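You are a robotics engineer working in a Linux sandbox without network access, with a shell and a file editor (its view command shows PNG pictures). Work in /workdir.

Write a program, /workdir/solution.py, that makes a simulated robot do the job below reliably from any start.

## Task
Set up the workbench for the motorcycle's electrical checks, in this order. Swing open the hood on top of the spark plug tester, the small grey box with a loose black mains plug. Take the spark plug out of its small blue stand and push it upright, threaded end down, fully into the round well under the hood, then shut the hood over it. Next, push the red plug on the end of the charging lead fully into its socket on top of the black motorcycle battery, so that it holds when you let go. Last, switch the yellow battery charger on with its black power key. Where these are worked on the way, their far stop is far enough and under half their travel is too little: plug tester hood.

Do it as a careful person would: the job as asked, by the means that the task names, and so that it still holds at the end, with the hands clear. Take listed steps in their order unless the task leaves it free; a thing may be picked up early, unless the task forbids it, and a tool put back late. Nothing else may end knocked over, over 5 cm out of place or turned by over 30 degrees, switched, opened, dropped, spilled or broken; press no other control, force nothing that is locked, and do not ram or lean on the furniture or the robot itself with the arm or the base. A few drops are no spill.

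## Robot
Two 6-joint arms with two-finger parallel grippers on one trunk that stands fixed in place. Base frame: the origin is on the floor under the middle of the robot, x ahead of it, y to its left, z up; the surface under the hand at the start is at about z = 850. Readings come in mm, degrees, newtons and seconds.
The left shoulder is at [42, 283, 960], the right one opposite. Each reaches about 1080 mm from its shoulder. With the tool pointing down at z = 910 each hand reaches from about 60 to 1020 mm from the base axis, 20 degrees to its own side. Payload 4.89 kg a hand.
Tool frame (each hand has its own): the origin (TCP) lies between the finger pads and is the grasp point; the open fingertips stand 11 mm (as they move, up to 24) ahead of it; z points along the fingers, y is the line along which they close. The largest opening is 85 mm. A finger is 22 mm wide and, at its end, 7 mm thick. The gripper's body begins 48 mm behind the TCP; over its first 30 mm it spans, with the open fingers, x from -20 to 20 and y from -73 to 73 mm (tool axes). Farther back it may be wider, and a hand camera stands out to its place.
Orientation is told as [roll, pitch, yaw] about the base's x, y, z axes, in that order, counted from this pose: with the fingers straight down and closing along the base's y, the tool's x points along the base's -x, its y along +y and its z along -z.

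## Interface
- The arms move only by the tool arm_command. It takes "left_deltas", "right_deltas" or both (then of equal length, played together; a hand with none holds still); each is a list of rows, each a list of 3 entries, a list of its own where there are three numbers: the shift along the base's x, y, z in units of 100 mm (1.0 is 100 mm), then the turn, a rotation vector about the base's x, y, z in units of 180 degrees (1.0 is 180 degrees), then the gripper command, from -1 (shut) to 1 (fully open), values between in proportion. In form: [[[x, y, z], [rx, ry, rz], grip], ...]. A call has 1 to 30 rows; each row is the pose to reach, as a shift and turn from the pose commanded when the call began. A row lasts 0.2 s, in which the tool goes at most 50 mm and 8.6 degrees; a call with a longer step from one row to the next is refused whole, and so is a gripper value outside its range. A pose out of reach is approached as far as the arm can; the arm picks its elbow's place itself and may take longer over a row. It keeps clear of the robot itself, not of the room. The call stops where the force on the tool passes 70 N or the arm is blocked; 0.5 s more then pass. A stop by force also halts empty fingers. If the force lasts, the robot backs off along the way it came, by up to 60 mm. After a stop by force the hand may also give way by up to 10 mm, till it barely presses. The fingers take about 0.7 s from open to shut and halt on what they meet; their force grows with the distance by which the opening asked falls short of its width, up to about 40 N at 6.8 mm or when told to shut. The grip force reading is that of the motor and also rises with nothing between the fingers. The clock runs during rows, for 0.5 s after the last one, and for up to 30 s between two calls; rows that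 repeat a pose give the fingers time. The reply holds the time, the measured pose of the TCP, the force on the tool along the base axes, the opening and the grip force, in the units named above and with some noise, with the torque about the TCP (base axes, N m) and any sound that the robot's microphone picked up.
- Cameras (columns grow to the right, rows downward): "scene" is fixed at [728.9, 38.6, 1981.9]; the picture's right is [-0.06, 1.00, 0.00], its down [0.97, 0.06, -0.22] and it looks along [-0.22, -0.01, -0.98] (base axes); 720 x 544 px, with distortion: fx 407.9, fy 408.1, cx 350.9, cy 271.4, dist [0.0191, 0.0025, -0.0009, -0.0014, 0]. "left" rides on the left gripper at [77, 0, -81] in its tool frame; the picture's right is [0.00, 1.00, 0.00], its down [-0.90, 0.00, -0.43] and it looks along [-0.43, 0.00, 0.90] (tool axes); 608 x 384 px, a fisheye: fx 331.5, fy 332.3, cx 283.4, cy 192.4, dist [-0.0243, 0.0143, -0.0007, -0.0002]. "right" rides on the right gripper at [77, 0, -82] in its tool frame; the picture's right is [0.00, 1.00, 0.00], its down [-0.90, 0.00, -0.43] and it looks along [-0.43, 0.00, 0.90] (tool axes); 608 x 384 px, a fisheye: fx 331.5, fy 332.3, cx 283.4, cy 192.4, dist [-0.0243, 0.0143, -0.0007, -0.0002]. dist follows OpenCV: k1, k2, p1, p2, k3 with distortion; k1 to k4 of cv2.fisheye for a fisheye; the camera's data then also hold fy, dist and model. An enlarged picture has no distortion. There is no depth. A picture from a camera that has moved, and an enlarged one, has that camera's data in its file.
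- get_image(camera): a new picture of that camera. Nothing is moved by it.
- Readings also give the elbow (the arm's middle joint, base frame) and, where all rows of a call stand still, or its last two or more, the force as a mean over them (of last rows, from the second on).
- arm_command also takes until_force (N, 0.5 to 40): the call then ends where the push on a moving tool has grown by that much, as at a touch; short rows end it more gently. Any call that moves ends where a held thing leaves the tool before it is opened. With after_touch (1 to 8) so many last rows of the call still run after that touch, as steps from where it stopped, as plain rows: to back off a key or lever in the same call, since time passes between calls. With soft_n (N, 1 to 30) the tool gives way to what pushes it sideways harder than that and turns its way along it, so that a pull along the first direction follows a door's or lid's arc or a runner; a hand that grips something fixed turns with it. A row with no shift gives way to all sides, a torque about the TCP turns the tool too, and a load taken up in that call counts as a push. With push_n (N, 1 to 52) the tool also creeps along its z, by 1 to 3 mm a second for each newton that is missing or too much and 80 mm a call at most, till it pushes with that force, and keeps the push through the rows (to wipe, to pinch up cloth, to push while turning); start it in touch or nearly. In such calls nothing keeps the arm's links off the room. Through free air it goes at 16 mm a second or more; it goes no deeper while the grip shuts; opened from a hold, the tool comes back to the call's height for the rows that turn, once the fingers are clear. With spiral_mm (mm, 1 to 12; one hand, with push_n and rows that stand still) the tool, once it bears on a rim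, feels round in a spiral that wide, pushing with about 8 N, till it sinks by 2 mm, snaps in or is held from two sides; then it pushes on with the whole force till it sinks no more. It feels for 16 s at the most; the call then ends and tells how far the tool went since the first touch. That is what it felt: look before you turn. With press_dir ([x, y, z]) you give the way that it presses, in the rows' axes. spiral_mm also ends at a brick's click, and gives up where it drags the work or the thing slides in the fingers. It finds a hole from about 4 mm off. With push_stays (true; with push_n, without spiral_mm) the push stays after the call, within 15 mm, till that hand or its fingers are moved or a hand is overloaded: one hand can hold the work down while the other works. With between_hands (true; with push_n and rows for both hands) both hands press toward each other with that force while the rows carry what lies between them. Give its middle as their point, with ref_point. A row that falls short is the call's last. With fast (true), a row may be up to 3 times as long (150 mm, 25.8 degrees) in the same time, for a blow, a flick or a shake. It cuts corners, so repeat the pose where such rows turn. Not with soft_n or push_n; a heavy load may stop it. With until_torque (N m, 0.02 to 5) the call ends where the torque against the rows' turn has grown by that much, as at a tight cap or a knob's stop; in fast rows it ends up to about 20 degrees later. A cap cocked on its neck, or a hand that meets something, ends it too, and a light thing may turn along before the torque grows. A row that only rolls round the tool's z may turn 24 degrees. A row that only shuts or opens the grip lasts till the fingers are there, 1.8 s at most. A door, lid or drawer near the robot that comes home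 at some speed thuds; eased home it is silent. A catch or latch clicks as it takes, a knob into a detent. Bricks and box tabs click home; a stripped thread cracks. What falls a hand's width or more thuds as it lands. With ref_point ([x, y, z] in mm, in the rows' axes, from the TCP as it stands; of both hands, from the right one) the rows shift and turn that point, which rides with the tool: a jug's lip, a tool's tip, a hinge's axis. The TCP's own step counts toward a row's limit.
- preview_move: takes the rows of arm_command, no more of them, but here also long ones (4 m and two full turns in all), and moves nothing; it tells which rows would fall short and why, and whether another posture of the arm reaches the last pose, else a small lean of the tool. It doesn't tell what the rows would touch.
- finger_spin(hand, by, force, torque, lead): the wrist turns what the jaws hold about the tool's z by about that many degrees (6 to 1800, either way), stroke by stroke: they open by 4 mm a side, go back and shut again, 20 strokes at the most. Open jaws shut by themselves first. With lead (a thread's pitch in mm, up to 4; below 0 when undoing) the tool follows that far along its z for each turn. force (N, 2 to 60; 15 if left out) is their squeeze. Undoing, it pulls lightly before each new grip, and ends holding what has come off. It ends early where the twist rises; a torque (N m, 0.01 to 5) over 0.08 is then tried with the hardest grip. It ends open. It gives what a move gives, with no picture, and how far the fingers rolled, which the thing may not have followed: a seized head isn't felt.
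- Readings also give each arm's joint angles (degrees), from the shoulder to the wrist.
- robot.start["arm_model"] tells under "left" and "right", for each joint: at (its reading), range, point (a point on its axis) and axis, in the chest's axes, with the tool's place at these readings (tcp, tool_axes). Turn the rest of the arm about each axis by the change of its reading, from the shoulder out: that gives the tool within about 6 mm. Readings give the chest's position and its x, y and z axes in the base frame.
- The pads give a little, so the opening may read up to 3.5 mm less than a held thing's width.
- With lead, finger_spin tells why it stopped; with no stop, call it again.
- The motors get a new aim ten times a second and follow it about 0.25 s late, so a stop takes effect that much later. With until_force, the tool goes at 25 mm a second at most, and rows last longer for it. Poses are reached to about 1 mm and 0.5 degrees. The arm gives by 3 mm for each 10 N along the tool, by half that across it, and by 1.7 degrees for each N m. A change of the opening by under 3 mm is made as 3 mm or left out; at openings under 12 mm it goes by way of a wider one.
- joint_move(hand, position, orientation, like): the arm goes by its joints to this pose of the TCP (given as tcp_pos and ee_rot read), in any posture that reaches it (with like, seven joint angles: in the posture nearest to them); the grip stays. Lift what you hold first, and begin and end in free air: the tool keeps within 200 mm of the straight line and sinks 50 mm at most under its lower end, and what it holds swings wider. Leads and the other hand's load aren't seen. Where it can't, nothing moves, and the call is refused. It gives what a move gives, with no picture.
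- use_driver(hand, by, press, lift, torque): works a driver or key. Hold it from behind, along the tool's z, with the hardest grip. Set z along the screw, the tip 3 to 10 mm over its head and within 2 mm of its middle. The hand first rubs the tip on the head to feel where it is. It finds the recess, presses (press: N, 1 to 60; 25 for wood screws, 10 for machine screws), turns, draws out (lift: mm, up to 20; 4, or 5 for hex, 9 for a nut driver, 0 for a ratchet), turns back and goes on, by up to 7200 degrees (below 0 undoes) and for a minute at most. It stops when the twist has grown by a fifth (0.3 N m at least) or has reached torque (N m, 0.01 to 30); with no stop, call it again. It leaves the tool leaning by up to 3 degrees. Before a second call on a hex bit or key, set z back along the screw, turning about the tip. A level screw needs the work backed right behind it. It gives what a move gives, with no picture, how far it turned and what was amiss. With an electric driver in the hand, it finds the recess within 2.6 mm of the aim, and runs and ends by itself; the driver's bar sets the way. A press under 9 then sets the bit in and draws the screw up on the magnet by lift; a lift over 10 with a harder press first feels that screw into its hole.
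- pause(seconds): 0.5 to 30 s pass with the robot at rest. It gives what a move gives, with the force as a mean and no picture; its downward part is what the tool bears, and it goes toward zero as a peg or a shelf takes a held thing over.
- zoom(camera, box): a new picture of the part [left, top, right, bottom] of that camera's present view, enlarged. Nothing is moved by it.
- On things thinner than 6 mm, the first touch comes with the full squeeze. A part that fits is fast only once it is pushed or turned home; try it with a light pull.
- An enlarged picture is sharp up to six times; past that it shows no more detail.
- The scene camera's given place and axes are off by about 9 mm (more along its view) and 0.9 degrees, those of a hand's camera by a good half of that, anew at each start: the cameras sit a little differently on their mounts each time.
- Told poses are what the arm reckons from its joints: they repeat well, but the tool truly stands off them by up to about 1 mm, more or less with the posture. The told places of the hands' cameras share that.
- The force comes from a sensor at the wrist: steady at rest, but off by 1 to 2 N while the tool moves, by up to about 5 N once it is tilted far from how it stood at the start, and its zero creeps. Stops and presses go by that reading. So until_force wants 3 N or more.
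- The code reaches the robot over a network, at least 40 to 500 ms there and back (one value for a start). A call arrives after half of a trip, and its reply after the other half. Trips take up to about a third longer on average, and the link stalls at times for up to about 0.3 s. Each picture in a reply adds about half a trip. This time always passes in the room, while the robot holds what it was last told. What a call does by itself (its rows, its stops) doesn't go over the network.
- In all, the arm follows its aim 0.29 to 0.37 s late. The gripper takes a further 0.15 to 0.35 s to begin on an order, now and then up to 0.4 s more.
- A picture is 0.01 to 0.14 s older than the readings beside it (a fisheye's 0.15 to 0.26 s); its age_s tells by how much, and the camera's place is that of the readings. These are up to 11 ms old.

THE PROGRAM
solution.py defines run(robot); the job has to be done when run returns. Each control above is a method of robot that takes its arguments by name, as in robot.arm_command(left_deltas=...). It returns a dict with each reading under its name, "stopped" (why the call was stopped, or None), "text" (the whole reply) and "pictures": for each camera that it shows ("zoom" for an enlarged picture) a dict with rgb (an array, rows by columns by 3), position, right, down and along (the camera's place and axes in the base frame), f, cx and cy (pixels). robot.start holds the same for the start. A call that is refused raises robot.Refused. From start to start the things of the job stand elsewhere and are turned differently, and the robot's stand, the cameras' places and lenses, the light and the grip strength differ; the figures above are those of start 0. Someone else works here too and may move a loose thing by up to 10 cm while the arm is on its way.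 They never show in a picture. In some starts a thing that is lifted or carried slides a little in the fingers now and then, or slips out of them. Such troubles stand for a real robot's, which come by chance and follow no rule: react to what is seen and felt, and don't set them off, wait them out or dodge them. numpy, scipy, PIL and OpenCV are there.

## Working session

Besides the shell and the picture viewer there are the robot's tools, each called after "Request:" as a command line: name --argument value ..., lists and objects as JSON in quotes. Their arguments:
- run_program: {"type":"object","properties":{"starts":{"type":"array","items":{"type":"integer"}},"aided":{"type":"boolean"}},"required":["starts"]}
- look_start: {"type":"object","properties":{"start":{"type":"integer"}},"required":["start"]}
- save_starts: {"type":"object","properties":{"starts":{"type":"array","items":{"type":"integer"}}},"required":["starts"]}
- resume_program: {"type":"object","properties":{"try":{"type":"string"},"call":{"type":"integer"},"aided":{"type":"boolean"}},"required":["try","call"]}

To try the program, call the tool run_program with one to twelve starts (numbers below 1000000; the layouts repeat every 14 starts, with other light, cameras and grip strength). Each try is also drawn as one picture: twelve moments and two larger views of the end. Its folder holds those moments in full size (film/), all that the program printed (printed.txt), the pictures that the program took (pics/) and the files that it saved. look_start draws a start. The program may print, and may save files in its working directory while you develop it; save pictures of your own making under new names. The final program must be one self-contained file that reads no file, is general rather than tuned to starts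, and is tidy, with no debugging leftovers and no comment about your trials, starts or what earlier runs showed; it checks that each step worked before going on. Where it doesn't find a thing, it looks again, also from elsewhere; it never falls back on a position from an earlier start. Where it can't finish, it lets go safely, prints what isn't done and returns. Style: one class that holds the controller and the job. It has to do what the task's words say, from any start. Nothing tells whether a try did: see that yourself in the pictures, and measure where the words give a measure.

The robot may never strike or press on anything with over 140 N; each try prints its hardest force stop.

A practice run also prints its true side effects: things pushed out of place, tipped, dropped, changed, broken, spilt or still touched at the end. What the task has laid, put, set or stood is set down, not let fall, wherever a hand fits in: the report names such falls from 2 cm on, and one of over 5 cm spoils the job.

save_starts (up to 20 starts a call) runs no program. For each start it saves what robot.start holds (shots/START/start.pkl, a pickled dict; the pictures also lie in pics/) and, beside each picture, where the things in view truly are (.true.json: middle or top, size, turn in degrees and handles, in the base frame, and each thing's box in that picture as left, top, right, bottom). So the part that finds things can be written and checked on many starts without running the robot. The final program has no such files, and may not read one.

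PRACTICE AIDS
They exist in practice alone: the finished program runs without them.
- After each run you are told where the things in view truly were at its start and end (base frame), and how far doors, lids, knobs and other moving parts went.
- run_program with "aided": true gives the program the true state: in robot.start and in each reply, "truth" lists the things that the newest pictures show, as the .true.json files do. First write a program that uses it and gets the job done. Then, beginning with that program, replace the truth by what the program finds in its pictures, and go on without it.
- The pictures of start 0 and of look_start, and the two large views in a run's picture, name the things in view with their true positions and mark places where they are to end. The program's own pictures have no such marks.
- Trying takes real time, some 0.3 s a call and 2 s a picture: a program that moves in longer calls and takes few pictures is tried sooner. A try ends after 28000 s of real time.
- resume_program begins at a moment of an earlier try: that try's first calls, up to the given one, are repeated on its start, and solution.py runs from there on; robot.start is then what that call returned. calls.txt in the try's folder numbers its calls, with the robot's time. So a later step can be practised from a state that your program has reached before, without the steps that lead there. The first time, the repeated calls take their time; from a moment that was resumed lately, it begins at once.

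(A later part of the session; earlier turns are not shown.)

View /workdir/tmp/a.png

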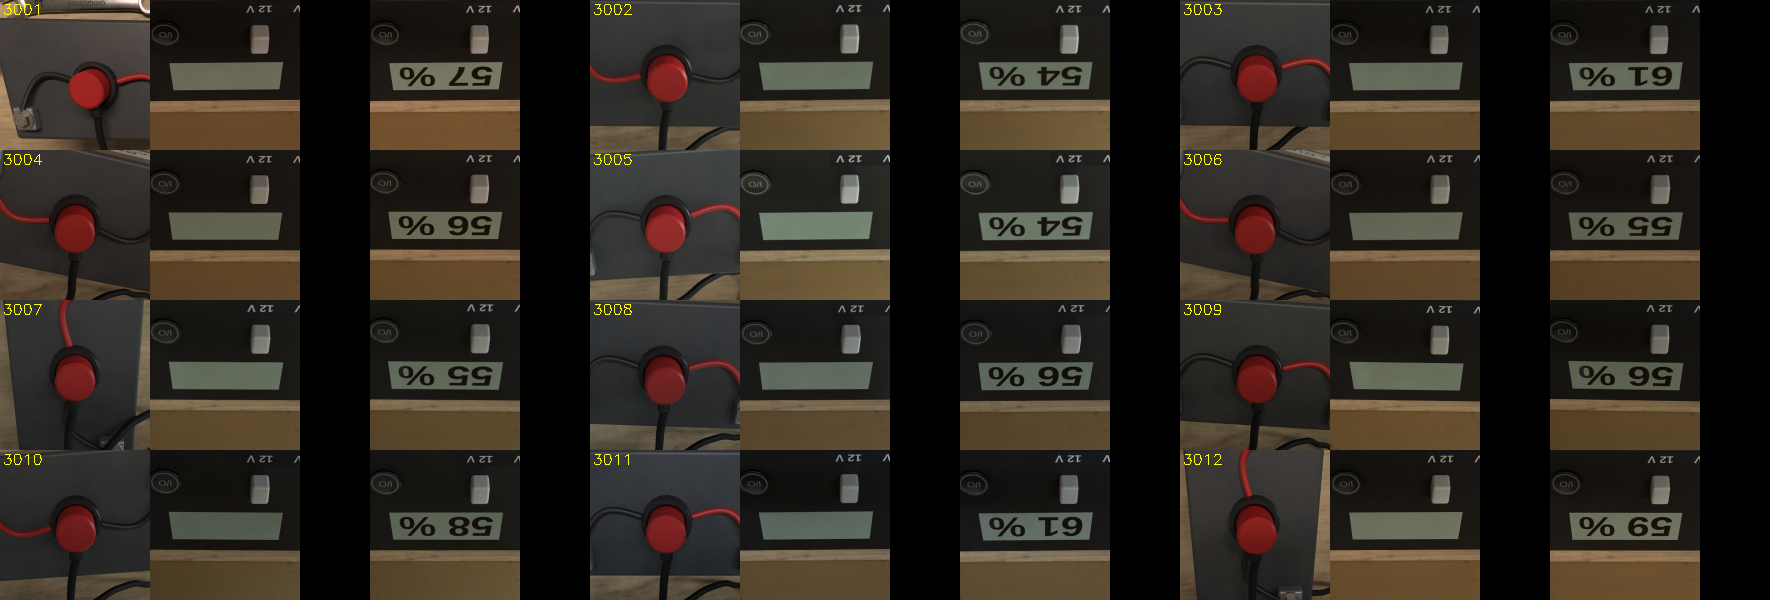

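View /workdir/runs/042_start3012/film.png

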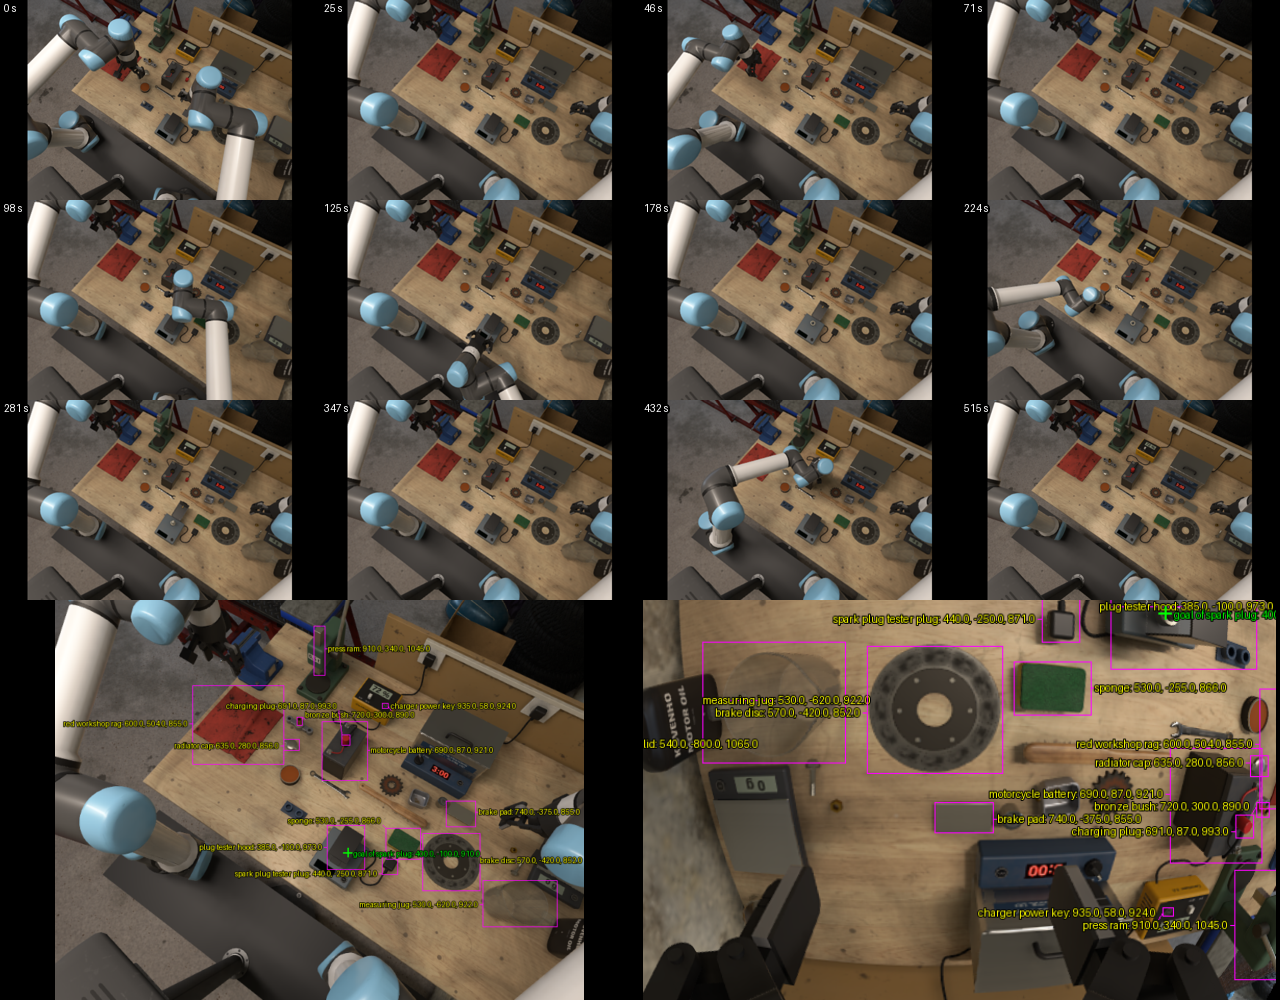

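Request:
run_program --starts '[3013,3014,48211,77306,150923,264017,391588,470052,583349,690731,812464,955180]'

```text
start 3013: the program ran to its end; ended at 430 s after 274 calls; force stops 0; side effects: none; picture: runs/043_start3013/film.png
truly, at the start (base frame, mm): plug tester hood middle [385.0, -50.0, 973.0], turned to -0.0 degrees (shut 0.0, open 80.0); spark plug middle [420.0, 192.0, 896.0], turned -90.0 degrees; plug tester well top [400.0, -50.0, 910.0], turned -90.0 degrees; motorcycle battery middle [676.0, 195.0, 921.0], turned 86.0 degrees; charger power key middle [935.0, 108.0, 924.0], slid to -0.0 (shut 0.0, open 2.0); plug test key middle [310.0, -99.0, 911.0], slid to -0.0 (shut 0.0, open 2.0); copper paste tin middle [525.0, 260.0, 863.0], turned -90.0 degrees; spark plug tester middle [364.0, -50.0, 889.0], turned -90.0 degrees; radiator cap middle [635.0, 330.0, 856.0], turned -90.0 degrees; spark plug tester cord middle [391.0, -159.0, 868.0]; spark plug tester plug middle [440.0, -200.0, 871.0], turned -90.0 degrees; bronze bush middle [720.0, 350.0, 890.0], slid to 0.0 (shut 0.0, open 26.0); spark plug stand middle [420.0, 170.0, 861.0], turned -90.0 degrees; suspension rocker middle [720.0, 350.0, 864.0], turned -90.0 degrees; sponge middle [530.0, -205.0, 866.0]; spanner middle [580.0, 120.0, 854.0], turned -90.0 degrees
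truly, at the end (base frame, mm): plug tester hood middle [385.0, -50.0, 973.0], turned to -0.0 degrees (shut 0.0, open 80.0); spark plug middle [398.0, -50.0, 951.0], turned -90.0 degrees; plug tester well top [400.0, -50.0, 910.0], turned -90.0 degrees; motorcycle battery middle [676.0, 195.0, 921.0], turned 86.0 degrees; charger power key middle [935.0, 108.0, 924.0], slid to -0.0 (shut 0.0, open 2.0); charging plug middle [676.0, 195.0, 993.0], turned -90.0 degrees; measuring jug middle [530.0, -570.0, 922.0], turned -90.0 degrees; lid middle [540.0, -750.0, 1065.0], turned 180.0 degrees; bronze bush middle [720.0, 350.0, 890.0], slid to 0.0 (shut 0.0, open 26.0); brake disc middle [570.0, -370.0, 852.0], turned -90.0 degrees; press ram middle [910.0, 390.0, 1045.0], slid to 0.0 (shut 0.0, open 36.0); radiator cap middle [635.0, 330.0, 856.0], turned -90.0 degrees; red workshop rag middle [600.0, 554.0, 855.0], its own corners [[470.0, 679.0, 853.0], [472.0, 432.0, 855.0], [729.0, 432.0, 853.0], [730.0, 680.0, 854.0]], 97% lying open; copper paste tin middle [525.0, 260.0, 863.0], turned -90.0 degrees; suspension rocker middle [720.0, 350.0, 864.0], turned -90.0 degrees; press lever middle [986.0, 340.0, 1190.0], turned to 0.0 degrees (shut 0.0, open 114.0)
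truly, parts that move: plug tester hood turns from 0 (shut) to 80 (open) degrees: -0 at the start, -0 to 80 on the way, -0 at the end; charger power key slides from 0 (shut) to 2 (open) mm: -0 at the start, -0 to 1.3 on the way, -0 at the end; plug test key slides from 0 (shut) to 2 (open) mm: -0 at the start, -0 to -0 on the way, -0 at the end; bronze bush slides from 0 (shut) to 26 (open) mm: 0 at the start, 0 to 0 on the way, 0 at the end; press ram slides from 0 (shut) to 36 (open) mm: 0 at the start, 0 to 0 on the way, 0 at the end; press lever turns from 0 (shut) to 114 (open) degrees: 0 at the start, 0 to 0 on the way, 0 at the end; bath timer dial turns from 0 (shut) to 90 (open) degrees: 0 at the start, 0 to 0 on the way, 0 at the end; bath start key slides from 0 (shut) to 2 (open) mm: -0 at the start, -0 to -0 on the way, -0 at the end
The workbench is set up.

start 3014: the program ran to its end; ended at 469 s after 277 calls; force stops 0; side effects: none; picture: runs/043_start3014/film.png
truly, at the start (base frame, mm): plug tester hood middle [385.0, -50.0, 973.0], turned to -0.0 degrees (shut 0.0, open 80.0); spark plug middle [420.0, 192.0, 896.0], turned -90.0 degrees; plug tester well top [400.0, -50.0, 910.0], turned -90.0 degrees; motorcycle battery middle [705.0, 162.0, 921.0], turned 91.0 degrees; charger power key middle [935.0, 108.0, 924.0], slid to -0.0 (shut 0.0, open 2.0); plug test key middle [310.0, -99.0, 911.0], slid to -0.0 (shut 0.0, open 2.0); spark plug tester plug middle [440.0, -200.0, 871.0], turned -90.0 degrees; spark plug tester cord middle [391.0, -159.0, 868.0]; spark plug tester middle [364.0, -50.0, 889.0], turned -90.0 degrees; sponge middle [530.0, -205.0, 866.0]; wire brush middle [625.0, -110.0, 870.0],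 turned -90.0 degrees; spark plug stand middle [420.0, 170.0, 861.0], turned -90.0 degrees; copper paste tin middle [525.0, 260.0, 863.0], turned -90.0 degrees
truly, at the end (base frame, mm): plug tester hood middle [385.0, -50.0, 973.0], turned to -0.0 degrees (shut 0.0, open 80.0); spark plug middle [399.0, -50.0, 951.0], turned -86.0 degrees; plug tester well top [400.0, -50.0, 910.0], turned -90.0 degrees; motorcycle battery middle [705.0, 162.0, 921.0], turned 91.0 degrees; charger power key middle [935.0, 108.0, 924.0], slid to -0.0 (shut 0.0, open 2.0); measuring jug middle [530.0, -570.0, 922.0], turned -90.0 degrees; lid middle [540.0, -750.0, 1065.0], turned 180.0 degrees; charging plug middle [706.0, 162.0, 993.0], turned -91.0 degrees; bronze bush middle [720.0, 350.0, 890.0], slid to 0.0 (shut 0.0, open 26.0); brake disc middle [570.0, -370.0, 852.0], turned -90.0 degrees; press ram middle [910.0, 390.0, 1045.0], slid to 0.0 (shut 0.0, open 36.0); radiator cap middle [635.0, 330.0, 856.0], turned -90.0 degrees; red workshop rag middle [600.0, 554.0, 855.0], its own corners [[470.0, 679.0, 853.0], [472.0, 432.0, 855.0], [729.0, 432.0, 853.0], [730.0, 680.0, 854.0]], 97% lying open; copper paste tin middle [525.0, 260.0, 863.0], turned -90.0 degrees; suspension rocker middle [720.0, 350.0, 864.0], turned -90.0 degrees; M10 hex bolt middle [670.0, -564.0, 858.0], turned -10.0 degrees
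truly, parts that move: plug tester hood turns from 0 (shut) to 80 (open) degrees: -0 at the start, -0 to 80 on the way, -0 at the end; charger power key slides from 0 (shut) to 2 (open) mm: -0 at the start, -0 to 1.5 on the way, -0 at the end; plug test key slides from 0 (shut) to 2 (open) mm: -0 at the start, -0 to -0 on the way, -0 at the end; bronze bush slides from 0 (shut) to 26 (open) mm: 0 at the start, 0 to 0 on the way, 0 at the end; press ram slides from 0 (shut) to 36 (open) mm: 0 at the start, 0 to 0 on the way, 0 at the end; press lever turns from 0 (shut) to 114 (open) degrees: 0 at the start, 0 to 0 on the way, 0 at the end; bath timer dial turns from 0 (shut) to 90 (open) degrees: 0 at the start, 0 to 0 on the way, 0 at the end; bath start key slides from 0 (shut) to 2 (open) mm: -0 at the start, -0 to -0 on the way, -0 at the end
The workbench is set up.

start 48211: the program ran to its end; ended at 514 s after 282 calls; force stops 0; side effects: none; picture: runs/043_start48211/film.png
truly, at the start (base frame, mm): plug tester hood middle [385.0, -50.0, 973.0], turned to -0.0 degrees (shut 0.0, open 80.0); spark plug middle [420.0, 193.0, 896.0], turned -90.0 degrees; plug tester well top [400.0, -50.0, 910.0], turned -90.0 degrees; motorcycle battery middle [717.0, 190.0, 921.0], turned 93.0 degrees; charger power key middle [935.0, 108.0, 924.0], slid to -0.0 (shut 0.0, open 2.0); copper paste tin middle [525.0, 260.0, 863.0], turned -90.0 degrees; spark plug tester plug middle [440.0, -200.0, 871.0], turned -90.0 degrees; plug test key middle [310.0, -99.0, 911.0], slid to -0.0 (shut 0.0, open 2.0); spark plug tester cord middle [391.0, -159.0, 868.0]; spark plug stand middle [420.0, 170.0, 861.0], turned -90.0 degrees; spark plug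 tester middle [364.0, -50.0, 889.0], turned -90.0 degrees; sponge middle [530.0, -205.0, 866.0]; radiator cap middle [635.0, 330.0, 856.0], turned -90.0 degrees; bronze bush middle [720.0, 350.0, 890.0], slid to 0.0 (shut 0.0, open 26.0); wire brush middle [625.0, -110.0, 870.0], turned -90.0 degrees; spanner middle [580.0, 120.0, 854.0], turned -90.0 degrees
truly, at the end (base frame, mm): plug tester hood middle [385.0, -50.0, 973.0], turned to -0.0 degrees (shut 0.0, open 80.0); spark plug middle [398.0, -51.0, 951.0], turned -77.0 degrees; plug tester well top [400.0, -50.0, 910.0], turned -90.0 degrees; motorcycle battery middle [717.0, 190.0, 921.0], turned 93.0 degrees; charger power key middle [935.0, 108.0, 924.0], slid to -0.0 (shut 0.0, open 2.0); measuring jug middle [530.0, -570.0, 922.0], turned -90.0 degrees; lid middle [540.0, -750.0, 1065.0], turned -180.0 degrees; charging plug middle [718.0, 190.0, 994.0], turned -91.0 degrees; bronze bush middle [720.0, 350.0, 890.0], slid to 0.0 (shut 0.0, open 26.0); brake disc middle [570.0, -370.0, 852.0], turned -90.0 degrees; press ram middle [910.0, 390.0, 1045.0], slid to 0.0 (shut 0.0, open 36.0); radiator cap middle [635.0, 330.0, 856.0], turned -90.0 degrees; red workshop rag middle [600.0, 554.0, 855.0], its own corners [[470.0, 679.0, 853.0], [472.0, 432.0, 855.0], [729.0, 433.0, 853.0], [730.0, 680.0, 854.0]], 97% lying open; copper paste tin middle [525.0, 260.0, 863.0], turned -90.0 degrees; suspension rocker middle [720.0, 350.0, 864.0], turned -90.0 degrees; press lever middle [986.0, 340.0, 1190.0], turned to 0.0 degrees (shut 0.0, open 114.0)
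truly, parts that move: plug tester hood turns from 0 (shut) to 80 (open) degrees: -0 at the start, -0 to 80 on the way, -0 at the end; charger power key slides from 0 (shut) to 2 (open) mm: -0 at the start, -0 to 1.4 on the way, -0 at the end; plug test key slides from 0 (shut) to 2 (open) mm: -0 at the start, -0 to -0 on the way, -0 at the end; bronze bush slides from 0 (shut) to 26 (open) mm: 0 at the start, 0 to 0 on the way, 0 at the end; press ram slides from 0 (shut) to 36 (open) mm: 0 at the start, 0 to 0 on the way, 0 at the end; press lever turns from 0 (shut) to 114 (open) degrees: 0 at the start, 0 to 0 on the way, 0 at the end; bath timer dial turns from 0 (shut) to 90 (open) degrees: 0 at the start, 0 to 0 on the way, 0 at the end; bath start key slides from 0 (shut) to 2 (open) mm: -0 at the start, -0 to -0 on the way, -0 at the end
The workbench is set up.

start 77306: the program ran to its end; ended at 440 s after 282 calls; force stops 0; side effects: none; picture: runs/043_start77306/film.png
truly, at the start (base frame, mm): plug tester hood middle [385.0, -50.0, 973.0], turned to -0.0 degrees (shut 0.0, open 80.0); spark plug middle [420.0, 193.0, 896.0], turned -90.0 degrees; plug tester well top [400.0, -50.0, 910.0], turned -90.0 degrees; motorcycle battery middle [665.0, 126.0, 921.0], turned 88.0 degrees; charger power key middle [935.0, 108.0, 924.0], slid to -0.0 (shut 0.0, open 2.0); plug test key middle [310.0, -99.0, 911.0], slid to -0.0 (shut 0.0, open 2.0); spark plug tester plug middle [440.0, -200.0, 871.0], turned -90.0 degrees; spark plug tester middle [364.0, -50.0, 889.0], turned -90.0 degrees; spark plug tester cord middle [391.0, -159.0, 868.0]; sponge middle [530.0, -205.0, 866.0]; wire brush middle [625.0, -110.0, 870.0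], turned -90.0 degrees; copper paste tin middle [525.0, 260.0, 863.0], turned -90.0 degrees; float bowl middle [700.0, -178.0, 867.0], turned -80.0 degrees; spark plug stand middle [420.0, 170.0, 861.0], turned -90.0 degrees; front sprocket middle [700.0, -70.0, 854.0], turned -90.0 degrees; radiator cap middle [635.0, 330.0, 856.0], turned -90.0 degrees
truly, at the end (base frame, mm): plug tester hood middle [387.0, -50.0, 973.0], turned to 0.6 degrees (shut 0.0, open 80.0); spark plug middle [400.0, -50.0, 951.0], turned -77.0 degrees; plug tester well top [401.0, -50.0, 910.0], turned -90.0 degrees; motorcycle battery middle [665.0, 126.0, 921.0], turned 87.0 degrees; charger power key middle [935.0, 108.0, 924.0], slid to -0.0 (shut 0.0, open 2.0); measuring jug middle [530.0, -570.0, 922.0], turned -90.0 degrees; lid middle [540.0, -750.0, 1065.0], turned -180.0 degrees; bronze bush middle [720.0, 350.0, 890.0], slid to 0.0 (shut 0.0, open 26.0); brake disc middle [570.0, -370.0, 852.0], turned -90.0 degrees; charging plug middle [666.0, 126.0, 993.0], turned -92.0 degrees; press ram middle [910.0, 390.0, 1045.0], slid to 0.0 (shut 0.0, open 36.0); radiator cap middle [635.0, 330.0, 856.0], turned -90.0 degrees; red workshop rag middle [600.0, 554.0, 855.0], its own corners [[470.0, 679.0, 853.0], [472.0, 432.0, 855.0], [729.0, 433.0, 853.0], [730.0, 680.0, 854.0]], 97% lying open; copper paste tin middle [525.0, 260.0, 863.0], turned -90.0 degrees; suspension rocker middle [720.0, 350.0, 864.0], turned -90.0 degrees; M10 hex bolt middle [670.0, -563.0, 858.0], turned -10.0 degrees
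truly, parts that move: plug tester hood turns from 0 (shut) to 80 (open) degrees: -0 at the start, -0 to 80 on the way, 0.6 at the end; charger power key slides from 0 (shut) to 2 (open) mm: -0 at the start, -0 to 1.5 on the way, -0 at the end; plug test key slides from 0 (shut) to 2 (open) mm: -0 at the start, -0 to -0 on the way, -0 at the end; bronze bush slides from 0 (shut) to 26 (open) mm: 0 at the start, 0 to 0 on the way, 0 at the end; press ram slides from 0 (shut) to 36 (open) mm: 0 at the start, 0 to 0 on the way, 0 at the end; press lever turns from 0 (shut) to 114 (open) degrees: 0 at the start, 0 to 0 on the way, 0 at the end; bath timer dial turns from 0 (shut) to 90 (open) degrees: 0 at the start, 0 to 0 on the way, 0 at the end; bath start key slides from 0 (shut) to 2 (open) mm: -0 at the start, -0 to -0 on the way, -0 at the end
The workbench is set up.

start 150923: the program ran to its end; ended at 418 s after 281 calls; force stops 0; side effects: none; picture: runs/043_start150923/film.png
truly, at the start (base frame, mm): plug tester hood middle [385.0, -50.0, 973.0], turned to -0.0 degrees (shut 0.0, open 80.0); spark plug middle [420.0, 192.0, 896.0], turned -90.0 degrees; plug tester well top [400.0, -50.0, 910.0], turned -90.0 degrees; motorcycle battery middle [676.0, 195.0, 921.0], turned 86.0 degrees; charger power key middle [935.0, 108.0, 924.0], slid to -0.0 (shut 0.0, open 2.0); plug test key middle [310.0, -99.0, 911.0], slid to -0.0 (shut 0.0, open 2.0); spark plug tester plug middle [440.0, -200.0, 871.0], turned -90.0 degrees; spark plug tester cord middle [391.0, -159.0, 868.0]; spark plug tester middle [364.0, -50.0, 889.0], turned -90.0 degrees; sponge middle [530.0, -205.0, 866.0]; wire brush middle [625.0, -110.0, 870.0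], turned -90.0 degrees
truly, at the end (base frame, mm): plug tester hood middle [385.0, -50.0, 973.0], turned to -0.0 degrees (shut 0.0, open 80.0); spark plug middle [400.0, -51.0, 951.0], turned -95.0 degrees; plug tester well top [400.0, -50.0, 910.0], turned -90.0 degrees; motorcycle battery middle [676.0, 195.0, 921.0], turned 86.0 degrees; charger power key middle [935.0, 108.0, 924.0], slid to -0.0 (shut 0.0, open 2.0); charging plug middle [678.0, 195.0, 994.0], turned -91.0 degrees; measuring jug middle [530.0, -570.0, 922.0], turned -90.0 degrees; lid middle [540.0, -750.0, 1065.0], turned 180.0 degrees; bronze bush middle [720.0, 350.0, 890.0], slid to 0.0 (shut 0.0, open 26.0); brake disc middle [570.0, -370.0, 852.0], turned -90.0 degrees; press ram middle [910.0, 390.0, 1045.0], slid to 0.0 (shut 0.0, open 36.0); radiator cap middle [635.0, 330.0, 856.0], turned -90.0 degrees; red workshop rag middle [600.0, 554.0, 855.0], its own corners [[470.0, 679.0, 853.0], [472.0, 432.0, 855.0], [729.0, 432.0, 853.0], [730.0, 680.0, 854.0]], 97% lying open; copper paste tin middle [525.0, 260.0, 863.0], turned -90.0 degrees; suspension rocker middle [720.0, 350.0, 864.0], turned -90.0 degrees; press lever middle [986.0, 340.0, 1190.0], turned to 0.0 degrees (shut 0.0, open 114.0)
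truly, parts that move: plug tester hood turns from 0 (shut) to 80 (open) degrees: -0 at the start, -0 to 80 on the way, -0 at the end; charger power key slides from 0 (shut) to 2 (open) mm: -0 at the start, -0 to 1.5 on the way, -0 at the end; plug test key slides from 0 (shut) to 2 (open) mm: -0 at the start, -0 to -0 on the way, -0 at the end; bronze bush slides from 0 (shut) to 26 (open) mm: 0 at the start, 0 to 0 on the way, 0 at the end; press ram slides from 0 (shut) to 36 (open) mm: 0 at the start, 0 to 0 on the way, 0 at the end; press lever turns from 0 (shut) to 114 (open) degrees: 0 at the start, 0 to 0 on the way, 0 at the end; bath timer dial turns from 0 (shut) to 90 (open) degrees: 0 at the start, 0 to 0 on the way, 0 at the end; bath start key slides from 0 (shut) to 2 (open) mm: -0 at the start, -0 to -0 on the way, -0 at the end
The workbench is set up.

start 264017: the program ran to its end; ended at 420 s after 281 calls; force stops 0; side effects: none; picture: runs/043_start264017/film.png
truly, at the start (base frame, mm): plug tester hood middle [385.0, -50.0, 973.0], turned to -0.0 degrees (shut 0.0, open 80.0); spark plug middle [420.0, 192.0, 896.0], turned -90.0 degrees; plug tester well top [400.0, -50.0, 910.0], turned -90.0 degrees; motorcycle battery middle [657.0, 165.0, 921.0], turned 88.0 degrees; charger power key middle [935.0, 108.0, 924.0], slid to -0.0 (shut 0.0, open 2.0); copper paste tin middle [525.0, 260.0, 863.0], turned -90.0 degrees; plug test key middle [310.0, -99.0, 911.0], slid to -0.0 (shut 0.0, open 2.0); spark plug stand middle [420.0, 170.0, 861.0], turned -90.0 degrees; radiator cap middle [635.0, 330.0, 856.0], turned -90.0 degrees; spanner middle [580.0, 120.0, 854.0], turned -90.0 degrees; bronze bush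 middle [720.0, 350.0, 890.0], slid to 0.0 (shut 0.0, open 26.0); spark plug tester middle [364.0, -50.0, 889.0], turned -90.0 degrees; spark plug tester plug middle [440.0, -200.0, 871.0], turned -90.0 degrees; spark plug tester cord middle [391.0, -159.0, 868.0]; suspension rocker middle [720.0, 350.0, 864.0], turned -90.0 degrees
truly, at the end (base frame, mm): plug tester hood middle [386.0, -50.0, 973.0], turned to -0.0 degrees (shut 0.0, open 80.0); spark plug middle [400.0, -50.0, 951.0], turned -89.0 degrees; plug tester well top [401.0, -50.0, 910.0], turned -90.0 degrees; motorcycle battery middle [657.0, 165.0, 921.0], turned 88.0 degrees; charger power key middle [935.0, 108.0, 924.0], slid to -0.0 (shut 0.0, open 2.0); measuring jug middle [530.0, -570.0, 922.0], turned -90.0 degrees; lid middle [540.0, -750.0, 1065.0], turned 180.0 degrees; charging plug middle [658.0, 165.0, 994.0], turned -89.0 degrees; bronze bush middle [720.0, 350.0, 890.0], slid to 0.0 (shut 0.0, open 26.0); brake disc middle [570.0, -370.0, 852.0], turned -90.0 degrees; press ram middle [910.0, 390.0, 1045.0], slid to 0.0 (shut 0.0, open 36.0); radiator cap middle [635.0, 330.0, 856.0], turned -90.0 degrees; red workshop rag middle [600.0, 554.0, 855.0], its own corners [[470.0, 679.0, 853.0], [472.0, 432.0, 855.0], [729.0, 432.0, 853.0], [730.0, 680.0, 854.0]], 97% lying open; copper paste tin middle [525.0, 260.0, 863.0], turned -90.0 degrees; suspension rocker middle [720.0, 350.0, 864.0], turned -90.0 degrees; press lever middle [986.0, 340.0, 1190.0], turned to 0.0 degrees (shut 0.0, open 114.0)
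truly, parts that move: plug tester hood turns from 0 (shut) to 80 (open) degrees: -0 at the start, -0 to 80 on the way, -0 at the end; charger power key slides from 0 (shut) to 2 (open) mm: -0 at the start, -0 to 1.5 on the way, -0 at the end; plug test key slides from 0 (shut) to 2 (open) mm: -0 at the start, -0 to -0 on the way, -0 at the end; bronze bush slides from 0 (shut) to 26 (open) mm: 0 at the start, 0 to 0 on the way, 0 at the end; press ram slides from 0 (shut) to 36 (open) mm: 0 at the start, 0 to 0 on the way, 0 at the end; press lever turns from 0 (shut) to 114 (open) degrees: 0 at the start, 0 to 0 on the way, 0 at the end; bath timer dial turns from 0 (shut) to 90 (open) degrees: 0 at the start, 0 to 0 on the way, 0 at the end; bath start key slides from 0 (shut) to 2 (open) mm: -0 at the start, -0 to -0 on the way, -0 at the end
The workbench is set up.

start 391588: the program ran to its end; ended at 481 s after 311 calls; force stops 0; side effects: none; picture: runs/043_start391588/film.png
truly, at the start (base frame, mm): plug tester hood middle [385.0, 0.0, 973.0], turned to -0.0 degrees (shut 0.0, open 80.0); spark plug middle [420.0, 242.0, 896.0], turned -90.0 degrees; motorcycle battery middle [681.0, 233.0, 921.0], turned -103.0 degrees; charger power key middle [935.0, 158.0, 924.0], slid to -0.0 (shut 0.0, open 2.0); plug test key middle [310.0, -49.0, 911.0], slid to -0.0 (shut 0.0, open 2.0); spark plug tester middle [364.0, 0.0, 889.0], turned -90.0 degrees; spark plug tester plug middle [440.0, -150.0, 871.0], turned -90.0 degrees; spark plug tester cord middle [391.0, -109.0, 868.0]; sponge middle [530.0, -155.0, 866.0]; spark plug stand middle [420.0, 220.0, 861.0], turned -90.0 degrees
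truly, at the end (base frame, mm): plug tester hood middle [385.0, 0.0, 973.0], turned to 0.2 degrees (shut 0.0, open 80.0); spark plug middle [399.0, 1.0, 951.0], turned -85.0 degrees; plug tester well top [400.0, 0.0, 910.0], turned -90.0 degrees; motorcycle battery middle [681.0, 233.0, 921.0], turned -103.0 degrees; charger power key middle [935.0, 158.0, 924.0], slid to -0.0 (shut 0.0, open 2.0); lid middle [540.0, -700.0, 1065.0], turned 180.0 degrees; charging plug middle [682.0, 233.0, 994.0], turned -90.0 degrees; measuring jug middle [530.0, -520.0, 922.0], turned -90.0 degrees; bronze bush middle [720.0, 400.0, 890.0], slid to 0.0 (shut 0.0, open 26.0); press ram middle [910.0, 440.0, 1045.0], slid to 0.0 (shut 0.0, open 36.0); radiator cap middle [635.0, 380.0, 856.0], turned -90.0 degrees; copper paste tin middle [525.0, 310.0, 863.0], turned -90.0 degrees; brake disc middle [570.0, -320.0, 852.0], turned -90.0 degrees; motor oil bottle middle [540.0, -700.0, 961.0], turned 180.0 degrees; M10 hex bolt middle [670.0, -514.0, 858.0], turned -10.0 degrees; suspension rocker middle [720.0, 400.0, 864.0], turned -90.0 degrees
truly, parts that move: plug tester hood turns from 0 (shut) to 80 (open) degrees: -0 at the start, -0 to 80 on the way, 0.2 at the end; charger power key slides from 0 (shut) to 2 (open) mm: -0 at the start, -0 to 1.5 on the way, -0 at the end; plug test key slides from 0 (shut) to 2 (open) mm: -0 at the start, -0 to -0 on the way, -0 at the end; bronze bush slides from 0 (shut) to 26 (open) mm: 0 at the start, 0 to 0 on the way, 0 at the end; press ram slides from 0 (shut) to 36 (open) mm: 0 at the start, 0 to 0 on the way, 0 at the end; press lever turns from 0 (shut) to 114 (open) degrees: 0 at the start, 0 to 0 on the way, 0 at the end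; bath timer dial turns from 0 (shut) to 90 (open) degrees: 0 at the start, 0 to 0 on the way, 0 at the end; bath start key slides from 0 (shut) to 2 (open) mm: -0 at the start, -0 to -0 on the way, -0 at the end
Could not push the charging plug into the battery: it slipped out of the fingers
The workbench is set up.

start 470052: the program ran to its end; ended at 427 s after 280 calls; force stops 0; side effects: none; picture: runs/043_start470052/film.png
truly, at the start (base frame, mm): plug tester hood middle [385.0, -100.0, 973.0], turned to -0.0 degrees (shut 0.0, open 80.0); spark plug middle [420.0, 142.0, 896.0], turned -90.0 degrees; plug tester well top [400.0, -100.0, 910.0], turned -90.0 degrees; motorcycle battery middle [690.0, 87.0, 921.0], turned -179.0 degrees; charger power key middle [935.0, 58.0, 924.0], slid to -0.0 (shut 0.0, open 2.0); spark plug tester plug middle [440.0, -250.0, 871.0], turned -90.0 degrees; sponge middle [530.0, -255.0, 866.0]; wire brush middle [625.0, -160.0, 870.0], turned -90.0 degrees; spark plug tester cord middle [391.0, -209.0, 868.0]; copper paste tin middle [525.0, 210.0, 863.0], turned -90.0 degrees; plug test key middle [310.0, -149.0, 911.0], slid to -0.0 (shut 0.0, open 2.0); spark plug tester middle [364.0, -100.0, 889.0], turned -90.0 degrees; radiator cap middle [635.0, 280.0, 856.0], turned -90.0 degrees; spark plug stand middle [420.0, 120.0, 861.0], turned -90.0 degrees; float bowl middle [700.0, -228.0, 867.0], turned -80.0 degrees; brake disc middle [570.0, -420.0, 852.0], turned -90.0 degrees
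truly, at the end (base frame, mm): plug tester hood middle [386.0, -100.0, 973.0], turned to -0.0 degrees (shut 0.0, open 80.0); spark plug middle [399.0, -101.0, 951.0], turned -91.0 degrees; plug tester well top [401.0, -100.0, 910.0], turned -90.0 degrees; motorcycle battery middle [690.0, 87.0, 921.0], turned -179.0 degrees; charger power key middle [935.0, 58.0, 924.0], slid to -0.0 (shut 0.0, open 2.0); measuring jug middle [530.0, -620.0, 922.0], turned -90.0 degrees; brake disc middle [570.0, -420.0, 852.0], turned -90.0 degrees; red workshop rag middle [600.0, 504.0, 855.0], its own corners [[470.0, 629.0, 853.0], [472.0, 382.0, 855.0], [729.0, 382.0, 853.0], [730.0, 630.0, 854.0]], 97% lying open; press ram middle [910.0, 340.0, 1045.0], slid to 0.0 (shut 0.0, open 36.0); bronze bush middle [720.0, 300.0, 890.0], slid to 0.0 (shut 0.0, open 26.0); lid middle [540.0, -800.0, 1065.0], turned 180.0 degrees; sponge middle [530.0, -255.0, 866.0]; spark plug tester plug middle [440.0, -250.0, 871.0], turned -90.0 degrees; radiator cap middle [635.0, 280.0, 856.0], turned -90.0 degrees; brake pad middle [740.0, -375.0, 855.0], turned -90.0 degrees; charging plug middle [690.0, 87.0, 993.0], turned -91.0 degrees
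truly, parts that move: plug tester hood turns from 0 (shut) to 80 (open) degrees: -0 at the start, -0 to 80 on the way, -0 at the end; charger power key slides from 0 (shut) to 2 (open) mm: -0 at the start, -0 to 1.2 on the way, -0 at the end; plug test key slides from 0 (shut) to 2 (open) mm: -0 at the start, -0 to -0 on the way, -0 at the end; press ram slides from 0 (shut) to 36 (open) mm: 0 at the start, 0 to 0 on the way, 0 at the end; bronze bush slides from 0 (shut) to 26 (open) mm: 0 at the start, 0 to 0 on the way, 0 at the end; bath start key slides from 0 (shut) to 2 (open) mm: -0 at the start, -0 to -0 on the way, -0 at the end; bath timer dial turns from 0 (shut) to 90 (open) degrees: 0 at the start, 0 to 0 on the way, 0 at the end; high tension contact slides from 0 (shut) to 5 (open) mm: -0 at the start, -0 to -0 on the way, -0 at the end
The workbench is set up.

start 583349: the program ran to its end; ended at 420 s after 281 calls; force stops 0; side effects: none; picture: runs/043_start583349/film.png
truly, at the start (base frame, mm): plug tester hood middle [385.0, -50.0, 973.0], turned to -0.0 degrees (shut 0.0, open 80.0); spark plug middle [420.0, 192.0, 896.0], turned -90.0 degrees; plug tester well top [400.0, -50.0, 910.0], turned -90.0 degrees; motorcycle battery middle [685.0, 150.0, 921.0], turned -178.0 degrees; charger power key middle [935.0, 108.0, 924.0], slid to -0.0 (shut 0.0, open 2.0); plug test key middle [310.0, -99.0, 911.0], slid to -0.0 (shut 0.0, open 2.0); spark plug tester plug middle [440.0, -200.0, 871.0], turned -90.0 degrees; spark plug tester middle [364.0, -50.0, 889.0], turned -90.0 degrees; spark plug tester cord middle [391.0, -159.0, 868.0]; sponge middle [530.0, -205.0, 866.0]; wire brush middle [625.0, -110.0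, 870.0], turned -90.0 degrees; spark plug stand middle [420.0, 170.0, 861.0], turned -90.0 degrees; float bowl middle [700.0, -178.0, 867.0], turned -80.0 degrees; copper paste tin middle [525.0, 260.0, 863.0], turned -90.0 degrees; front sprocket middle [700.0, -70.0, 854.0], turned -90.0 degrees; spanner middle [580.0, 120.0, 854.0], turned -90.0 degrees
truly, at the end (base frame, mm): plug tester hood middle [385.0, -50.0, 973.0], turned to -0.0 degrees (shut 0.0, open 80.0); spark plug middle [398.0, -50.0, 951.0], turned -98.0 degrees; plug tester well top [400.0, -50.0, 910.0], turned -90.0 degrees; motorcycle battery middle [685.0, 150.0, 921.0], turned -178.0 degrees; charger power key middle [935.0, 108.0, 924.0], slid to -0.0 (shut 0.0, open 2.0); measuring jug middle [530.0, -570.0, 922.0], turned -90.0 degrees; lid middle [540.0, -750.0, 1065.0], turned 180.0 degrees; charging plug middle [684.0, 150.0, 993.0], turned -91.0 degrees; bronze bush middle [720.0, 350.0, 890.0], slid to 0.0 (shut 0.0, open 26.0); brake disc middle [570.0, -370.0, 852.0], turned -90.0 degrees; press ram middle [910.0, 390.0, 1045.0], slid to 0.0 (shut 0.0, open 36.0); radiator cap middle [635.0, 330.0, 856.0], turned -90.0 degrees; red workshop rag middle [600.0, 554.0, 855.0], its own corners [[470.0, 679.0, 853.0], [472.0, 432.0, 855.0], [729.0, 432.0, 853.0], [730.0, 680.0, 854.0]], 97% lying open; copper paste tin middle [525.0, 260.0, 863.0], turned -90.0 degrees; suspension rocker middle [720.0, 350.0, 864.0], turned -90.0 degrees; press lever middle [986.0, 340.0, 1190.0], turned to 0.0 degrees (shut 0.0, open 114.0)
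truly, parts that move: plug tester hood turns from 0 (shut) to 80 (open) degrees: -0 at the start, -0 to 80 on the way, -0 at the end; charger power key slides from 0 (shut) to 2 (open) mm: -0 at the start, -0 to 1.5 on the way, -0 at the end; plug test key slides from 0 (shut) to 2 (open) mm: -0 at the start, -0 to -0 on the way, -0 at the end; bronze bush slides from 0 (shut) to 26 (open) mm: 0 at the start, 0 to 0 on the way, 0 at the end; press ram slides from 0 (shut) to 36 (open) mm: 0 at the start, 0 to 0 on the way, 0 at the end; press lever turns from 0 (shut) to 114 (open) degrees: 0 at the start, 0 to 0 on the way, 0 at the end; bath timer dial turns from 0 (shut) to 90 (open) degrees: 0 at the start, 0 to 0 on the way, 0 at the end; bath start key slides from 0 (shut) to 2 (open) mm: -0 at the start, -0 to -0 on the way, -0 at the end
The workbench is set up.

start 690731: the program ran to its end; ended at 407 s after 275 calls; force stops 0; side effects: none; picture: runs/043_start690731/film.png
truly, at the start (base frame, mm): plug tester hood middle [385.0, -50.0, 973.0], turned to -0.0 degrees (shut 0.0, open 80.0); spark plug middle [420.0, 192.0, 896.0], turned -90.0 degrees; plug tester well top [400.0, -50.0, 910.0], turned -90.0 degrees; motorcycle battery middle [673.0, 193.0, 921.0], turned 86.0 degrees; charger power key middle [935.0, 108.0, 924.0], slid to -0.0 (shut 0.0, open 2.0); plug test key middle [310.0, -99.0, 911.0], slid to -0.0 (shut 0.0, open 2.0); spark plug tester plug middle [440.0, -200.0, 871.0], turned -90.0 degrees; spark plug tester middle [364.0, -50.0, 889.0], turned -90.0 degrees; spark plug tester cord middle [391.0, -159.0, 868.0]; sponge middle [530.0, -205.0, 866.0]; wire brush middle [625.0, -110.0, 870.0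], turned -90.0 degrees; copper paste tin middle [525.0, 260.0, 863.0], turned -90.0 degrees; spark plug stand middle [420.0, 170.0, 861.0], turned -90.0 degrees; float bowl middle [700.0, -178.0, 867.0], turned -80.0 degrees; front sprocket middle [700.0, -70.0, 854.0], turned -90.0 degrees; radiator cap middle [635.0, 330.0, 856.0], turned -90.0 degrees
truly, at the end (base frame, mm): plug tester hood middle [386.0, -50.0, 973.0], turned to -0.0 degrees (shut 0.0, open 80.0); spark plug middle [399.0, -51.0, 951.0], turned -91.0 degrees; plug tester well top [401.0, -50.0, 910.0], turned -90.0 degrees; motorcycle battery middle [673.0, 193.0, 921.0], turned 86.0 degrees; charger power key middle [935.0, 108.0, 924.0], slid to -0.0 (shut 0.0, open 2.0); charging plug middle [673.0, 193.0, 993.0], turned -89.0 degrees; measuring jug middle [530.0, -570.0, 922.0], turned -90.0 degrees; lid middle [540.0, -750.0, 1065.0], turned 180.0 degrees; bronze bush middle [720.0, 350.0, 890.0], slid to 0.0 (shut 0.0, open 26.0); brake disc middle [570.0, -370.0, 852.0], turned -90.0 degrees; press ram middle [910.0, 390.0, 1045.0], slid to 0.0 (shut 0.0, open 36.0); radiator cap middle [635.0, 330.0, 856.0], turned -90.0 degrees; red workshop rag middle [600.0, 554.0, 855.0], its own corners [[470.0, 679.0, 853.0], [472.0, 432.0, 855.0], [729.0, 432.0, 853.0], [730.0, 680.0, 854.0]], 97% lying open; copper paste tin middle [525.0, 260.0, 863.0], turned -90.0 degrees; suspension rocker middle [720.0, 350.0, 864.0], turned -90.0 degrees; press lever middle [986.0, 340.0, 1190.0], turned to 0.0 degrees (shut 0.0, open 114.0)
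truly, parts that move: plug tester hood turns from 0 (shut) to 80 (open) degrees: -0 at the start, -0 to 80 on the way, -0 at the end; charger power key slides from 0 (shut) to 2 (open) mm: -0 at the start, -0 to 1.5 on the way, -0 at the end; plug test key slides from 0 (shut) to 2 (open) mm: -0 at the start, -0 to -0 on the way, -0 at the end; bronze bush slides from 0 (shut) to 26 (open) mm: 0 at the start, 0 to 0 on the way, 0 at the end; press ram slides from 0 (shut) to 36 (open) mm: 0 at the start, 0 to 0 on the way, 0 at the end; press lever turns from 0 (shut) to 114 (open) degrees: 0 at the start, 0 to 0 on the way, 0 at the end; bath timer dial turns from 0 (shut) to 90 (open) degrees: 0 at the start, 0 to 0 on the way, 0 at the end; bath start key slides from 0 (shut) to 2 (open) mm: -0 at the start, -0 to -0 on the way, -0 at the end
The workbench is set up.

start 812464: the program ran to its end; ended at 451 s after 280 calls; force stops 0; side effects: none; picture: runs/043_start812464/film.png
truly, at the start (base frame, mm): plug tester hood middle [385.0, -100.0, 973.0], turned to -0.0 degrees (shut 0.0, open 80.0); spark plug middle [420.0, 142.0, 896.0], turned -90.0 degrees; plug tester well top [400.0, -100.0, 910.0], turned -90.0 degrees; motorcycle battery middle [690.0, 87.0, 921.0], turned -179.0 degrees; charger power key middle [935.0, 58.0, 924.0], slid to -0.0 (shut 0.0, open 2.0); copper paste tin middle [525.0, 210.0, 863.0], turned -90.0 degrees; plug test key middle [310.0, -149.0, 911.0], slid to -0.0 (shut 0.0, open 2.0); spark plug tester plug middle [440.0, -250.0, 871.0], turned -90.0 degrees; spark plug tester cord middle [391.0, -209.0, 868.0]; spark plug tester middle [364.0, -100.0, 889.0], turned -90.0 degrees; radiator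 cap middle [635.0, 280.0, 856.0], turned -90.0 degrees; spark plug stand middle [420.0, 120.0, 861.0], turned -90.0 degrees; sponge middle [530.0, -255.0, 866.0]; bronze bush middle [720.0, 300.0, 890.0], slid to 0.0 (shut 0.0, open 26.0); suspension rocker middle [720.0, 300.0, 864.0], turned -90.0 degrees; spanner middle [580.0, 70.0, 854.0], turned -90.0 degrees
truly, at the end (base frame, mm): plug tester hood middle [385.0, -100.0, 973.0], turned to -0.0 degrees (shut 0.0, open 80.0); spark plug middle [399.0, -100.0, 951.0], turned -104.0 degrees; plug tester well top [400.0, -100.0, 910.0], turned -90.0 degrees; motorcycle battery middle [690.0, 87.0, 921.0], turned -179.0 degrees; charger power key middle [935.0, 58.0, 924.0], slid to -0.0 (shut 0.0, open 2.0); measuring jug middle [530.0, -620.0, 922.0], turned -90.0 degrees; brake disc middle [570.0, -420.0, 852.0], turned -90.0 degrees; red workshop rag middle [600.0, 504.0, 855.0], its own corners [[470.0, 629.0, 853.0], [472.0, 382.0, 855.0], [729.0, 382.0, 853.0], [730.0, 630.0, 854.0]], 97% lying open; press ram middle [910.0, 340.0, 1045.0], slid to 0.0 (shut 0.0, open 36.0); bronze bush middle [720.0, 300.0, 890.0], slid to 0.0 (shut 0.0, open 26.0); lid middle [540.0, -800.0, 1065.0], turned 180.0 degrees; sponge middle [530.0, -255.0, 866.0]; spark plug tester plug middle [440.0, -250.0, 871.0], turned -90.0 degrees; radiator cap middle [635.0, 280.0, 856.0], turned -90.0 degrees; brake pad middle [740.0, -375.0, 855.0], turned -90.0 degrees; charging plug middle [690.0, 87.0, 993.0], turned -90.0 degrees
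truly, parts that move: plug tester hood turns from 0 (shut) to 80 (open) degrees: -0 at the start, -0 to 80 on the way, -0 at the end; charger power key slides from 0 (shut) to 2 (open) mm: -0 at the start, -0 to 1.4 on the way, -0 at the end; plug test key slides from 0 (shut) to 2 (open) mm: -0 at the start, -0 to -0 on the way, -0 at the end; bronze bush slides from 0 (shut) to 26 (open) mm: 0 at the start, 0 to 0 on the way, 0 at the end; press ram slides from 0 (shut) to 36 (open) mm: 0 at the start, 0 to 0 on the way, 0 at the end; bath start key slides from 0 (shut) to 2 (open) mm: -0 at the start, -0 to -0 on the way, -0 at the end; bath timer dial turns from 0 (shut) to 90 (open) degrees: 0 at the start, 0 to 0 on the way, 0 at the end; high tension contact slides from 0 (shut) to 5 (open) mm: -0 at the start, -0 to -0 on the way, -0 at the end
The workbench is set up.

start 955180: the program ran to its end; ended at 447 s after 280 calls; force stops 0; side effects: none; picture: runs/043_start955180/film.png
truly, at the start (base frame, mm): plug tester hood middle [385.0, -100.0, 973.0], turned to -0.0 degrees (shut 0.0, open 80.0); spark plug middle [420.0, 142.0, 896.0], turned -90.0 degrees; plug tester well top [400.0, -100.0, 910.0], turned -90.0 degrees; motorcycle battery middle [690.0, 87.0, 921.0], turned -179.0 degrees; charger power key middle [935.0, 58.0, 924.0], slid to -0.0 (shut 0.0, open 2.0); spark plug tester plug middle [440.0, -250.0, 871.0], turned -90.0 degrees; sponge middle [530.0, -255.0, 866.0]; wire brush middle [625.0, -160.0, 870.0], turned -90.0 degrees; spark plug tester cord middle [391.0, -209.0, 868.0]; spark plug stand middle [420.0, 120.0, 861.0], turned -90.0 degrees; copper paste tin middle [525.0, 210.0, 863.0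], turned -90.0 degrees; plug test key middle [310.0, -149.0, 911.0], slid to -0.0 (shut 0.0, open 2.0); spark plug tester middle [364.0, -100.0, 889.0], turned -90.0 degrees; float bowl middle [700.0, -228.0, 867.0], turned -80.0 degrees; spanner middle [580.0, 70.0, 854.0], turned -90.0 degrees; brake disc middle [570.0, -420.0, 852.0], turned -90.0 degrees
truly, at the end (base frame, mm): plug tester hood middle [386.0, -100.0, 973.0], turned to 0.1 degrees (shut 0.0, open 80.0); spark plug middle [399.0, -100.0, 951.0], turned -92.0 degrees; plug tester well top [400.0, -100.0, 910.0], turned -90.0 degrees; motorcycle battery middle [690.0, 87.0, 921.0], turned -179.0 degrees; charger power key middle [935.0, 58.0, 924.0], slid to -0.0 (shut 0.0, open 2.0); measuring jug middle [530.0, -620.0, 922.0], turned -90.0 degrees; brake disc middle [570.0, -420.0, 852.0], turned -90.0 degrees; red workshop rag middle [600.0, 504.0, 855.0], its own corners [[470.0, 629.0, 853.0], [472.0, 382.0, 855.0], [729.0, 382.0, 853.0], [730.0, 630.0, 854.0]], 97% lying open; press ram middle [910.0, 340.0, 1045.0], slid to 0.0 (shut 0.0, open 36.0); bronze bush middle [720.0, 300.0, 890.0], slid to 0.0 (shut 0.0, open 26.0); lid middle [540.0, -800.0, 1065.0], turned 180.0 degrees; sponge middle [530.0, -255.0, 866.0]; spark plug tester plug middle [440.0, -250.0, 871.0], turned -90.0 degrees; radiator cap middle [635.0, 280.0, 856.0], turned -90.0 degrees; brake pad middle [740.0, -375.0, 855.0], turned -90.0 degrees; charging plug middle [691.0, 88.0, 994.0], turned -90.0 degrees
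truly, parts that move: plug tester hood turns from 0 (shut) to 80 (open) degrees: -0 at the start, -0 to 80 on the way, 0.1 at the end; charger power key slides from 0 (shut) to 2 (open) mm: -0 at the start, -0 to 1.3 on the way, -0 at the end; plug test key slides from 0 (shut) to 2 (open) mm: -0 at the start, -0 to -0 on the way, -0 at the end; press ram slides from 0 (shut) to 36 (open) mm: 0 at the start, 0 to 0 on the way, 0 at the end; bronze bush slides from 0 (shut) to 26 (open) mm: 0 at the start, 0 to 0 on the way, 0 at the end; bath start key slides from 0 (shut) to 2 (open) mm: -0 at the start, -0 to -0 on the way, -0 at the end; bath timer dial turns from 0 (shut) to 90 (open) degrees: 0 at the start, 0 to 0 on the way, 0 at the end; high tension contact slides from 0 (shut) to 5 (open) mm: -0 at the start, -0 to -0 on the way, -0 at the end
The workbench is set up.
```

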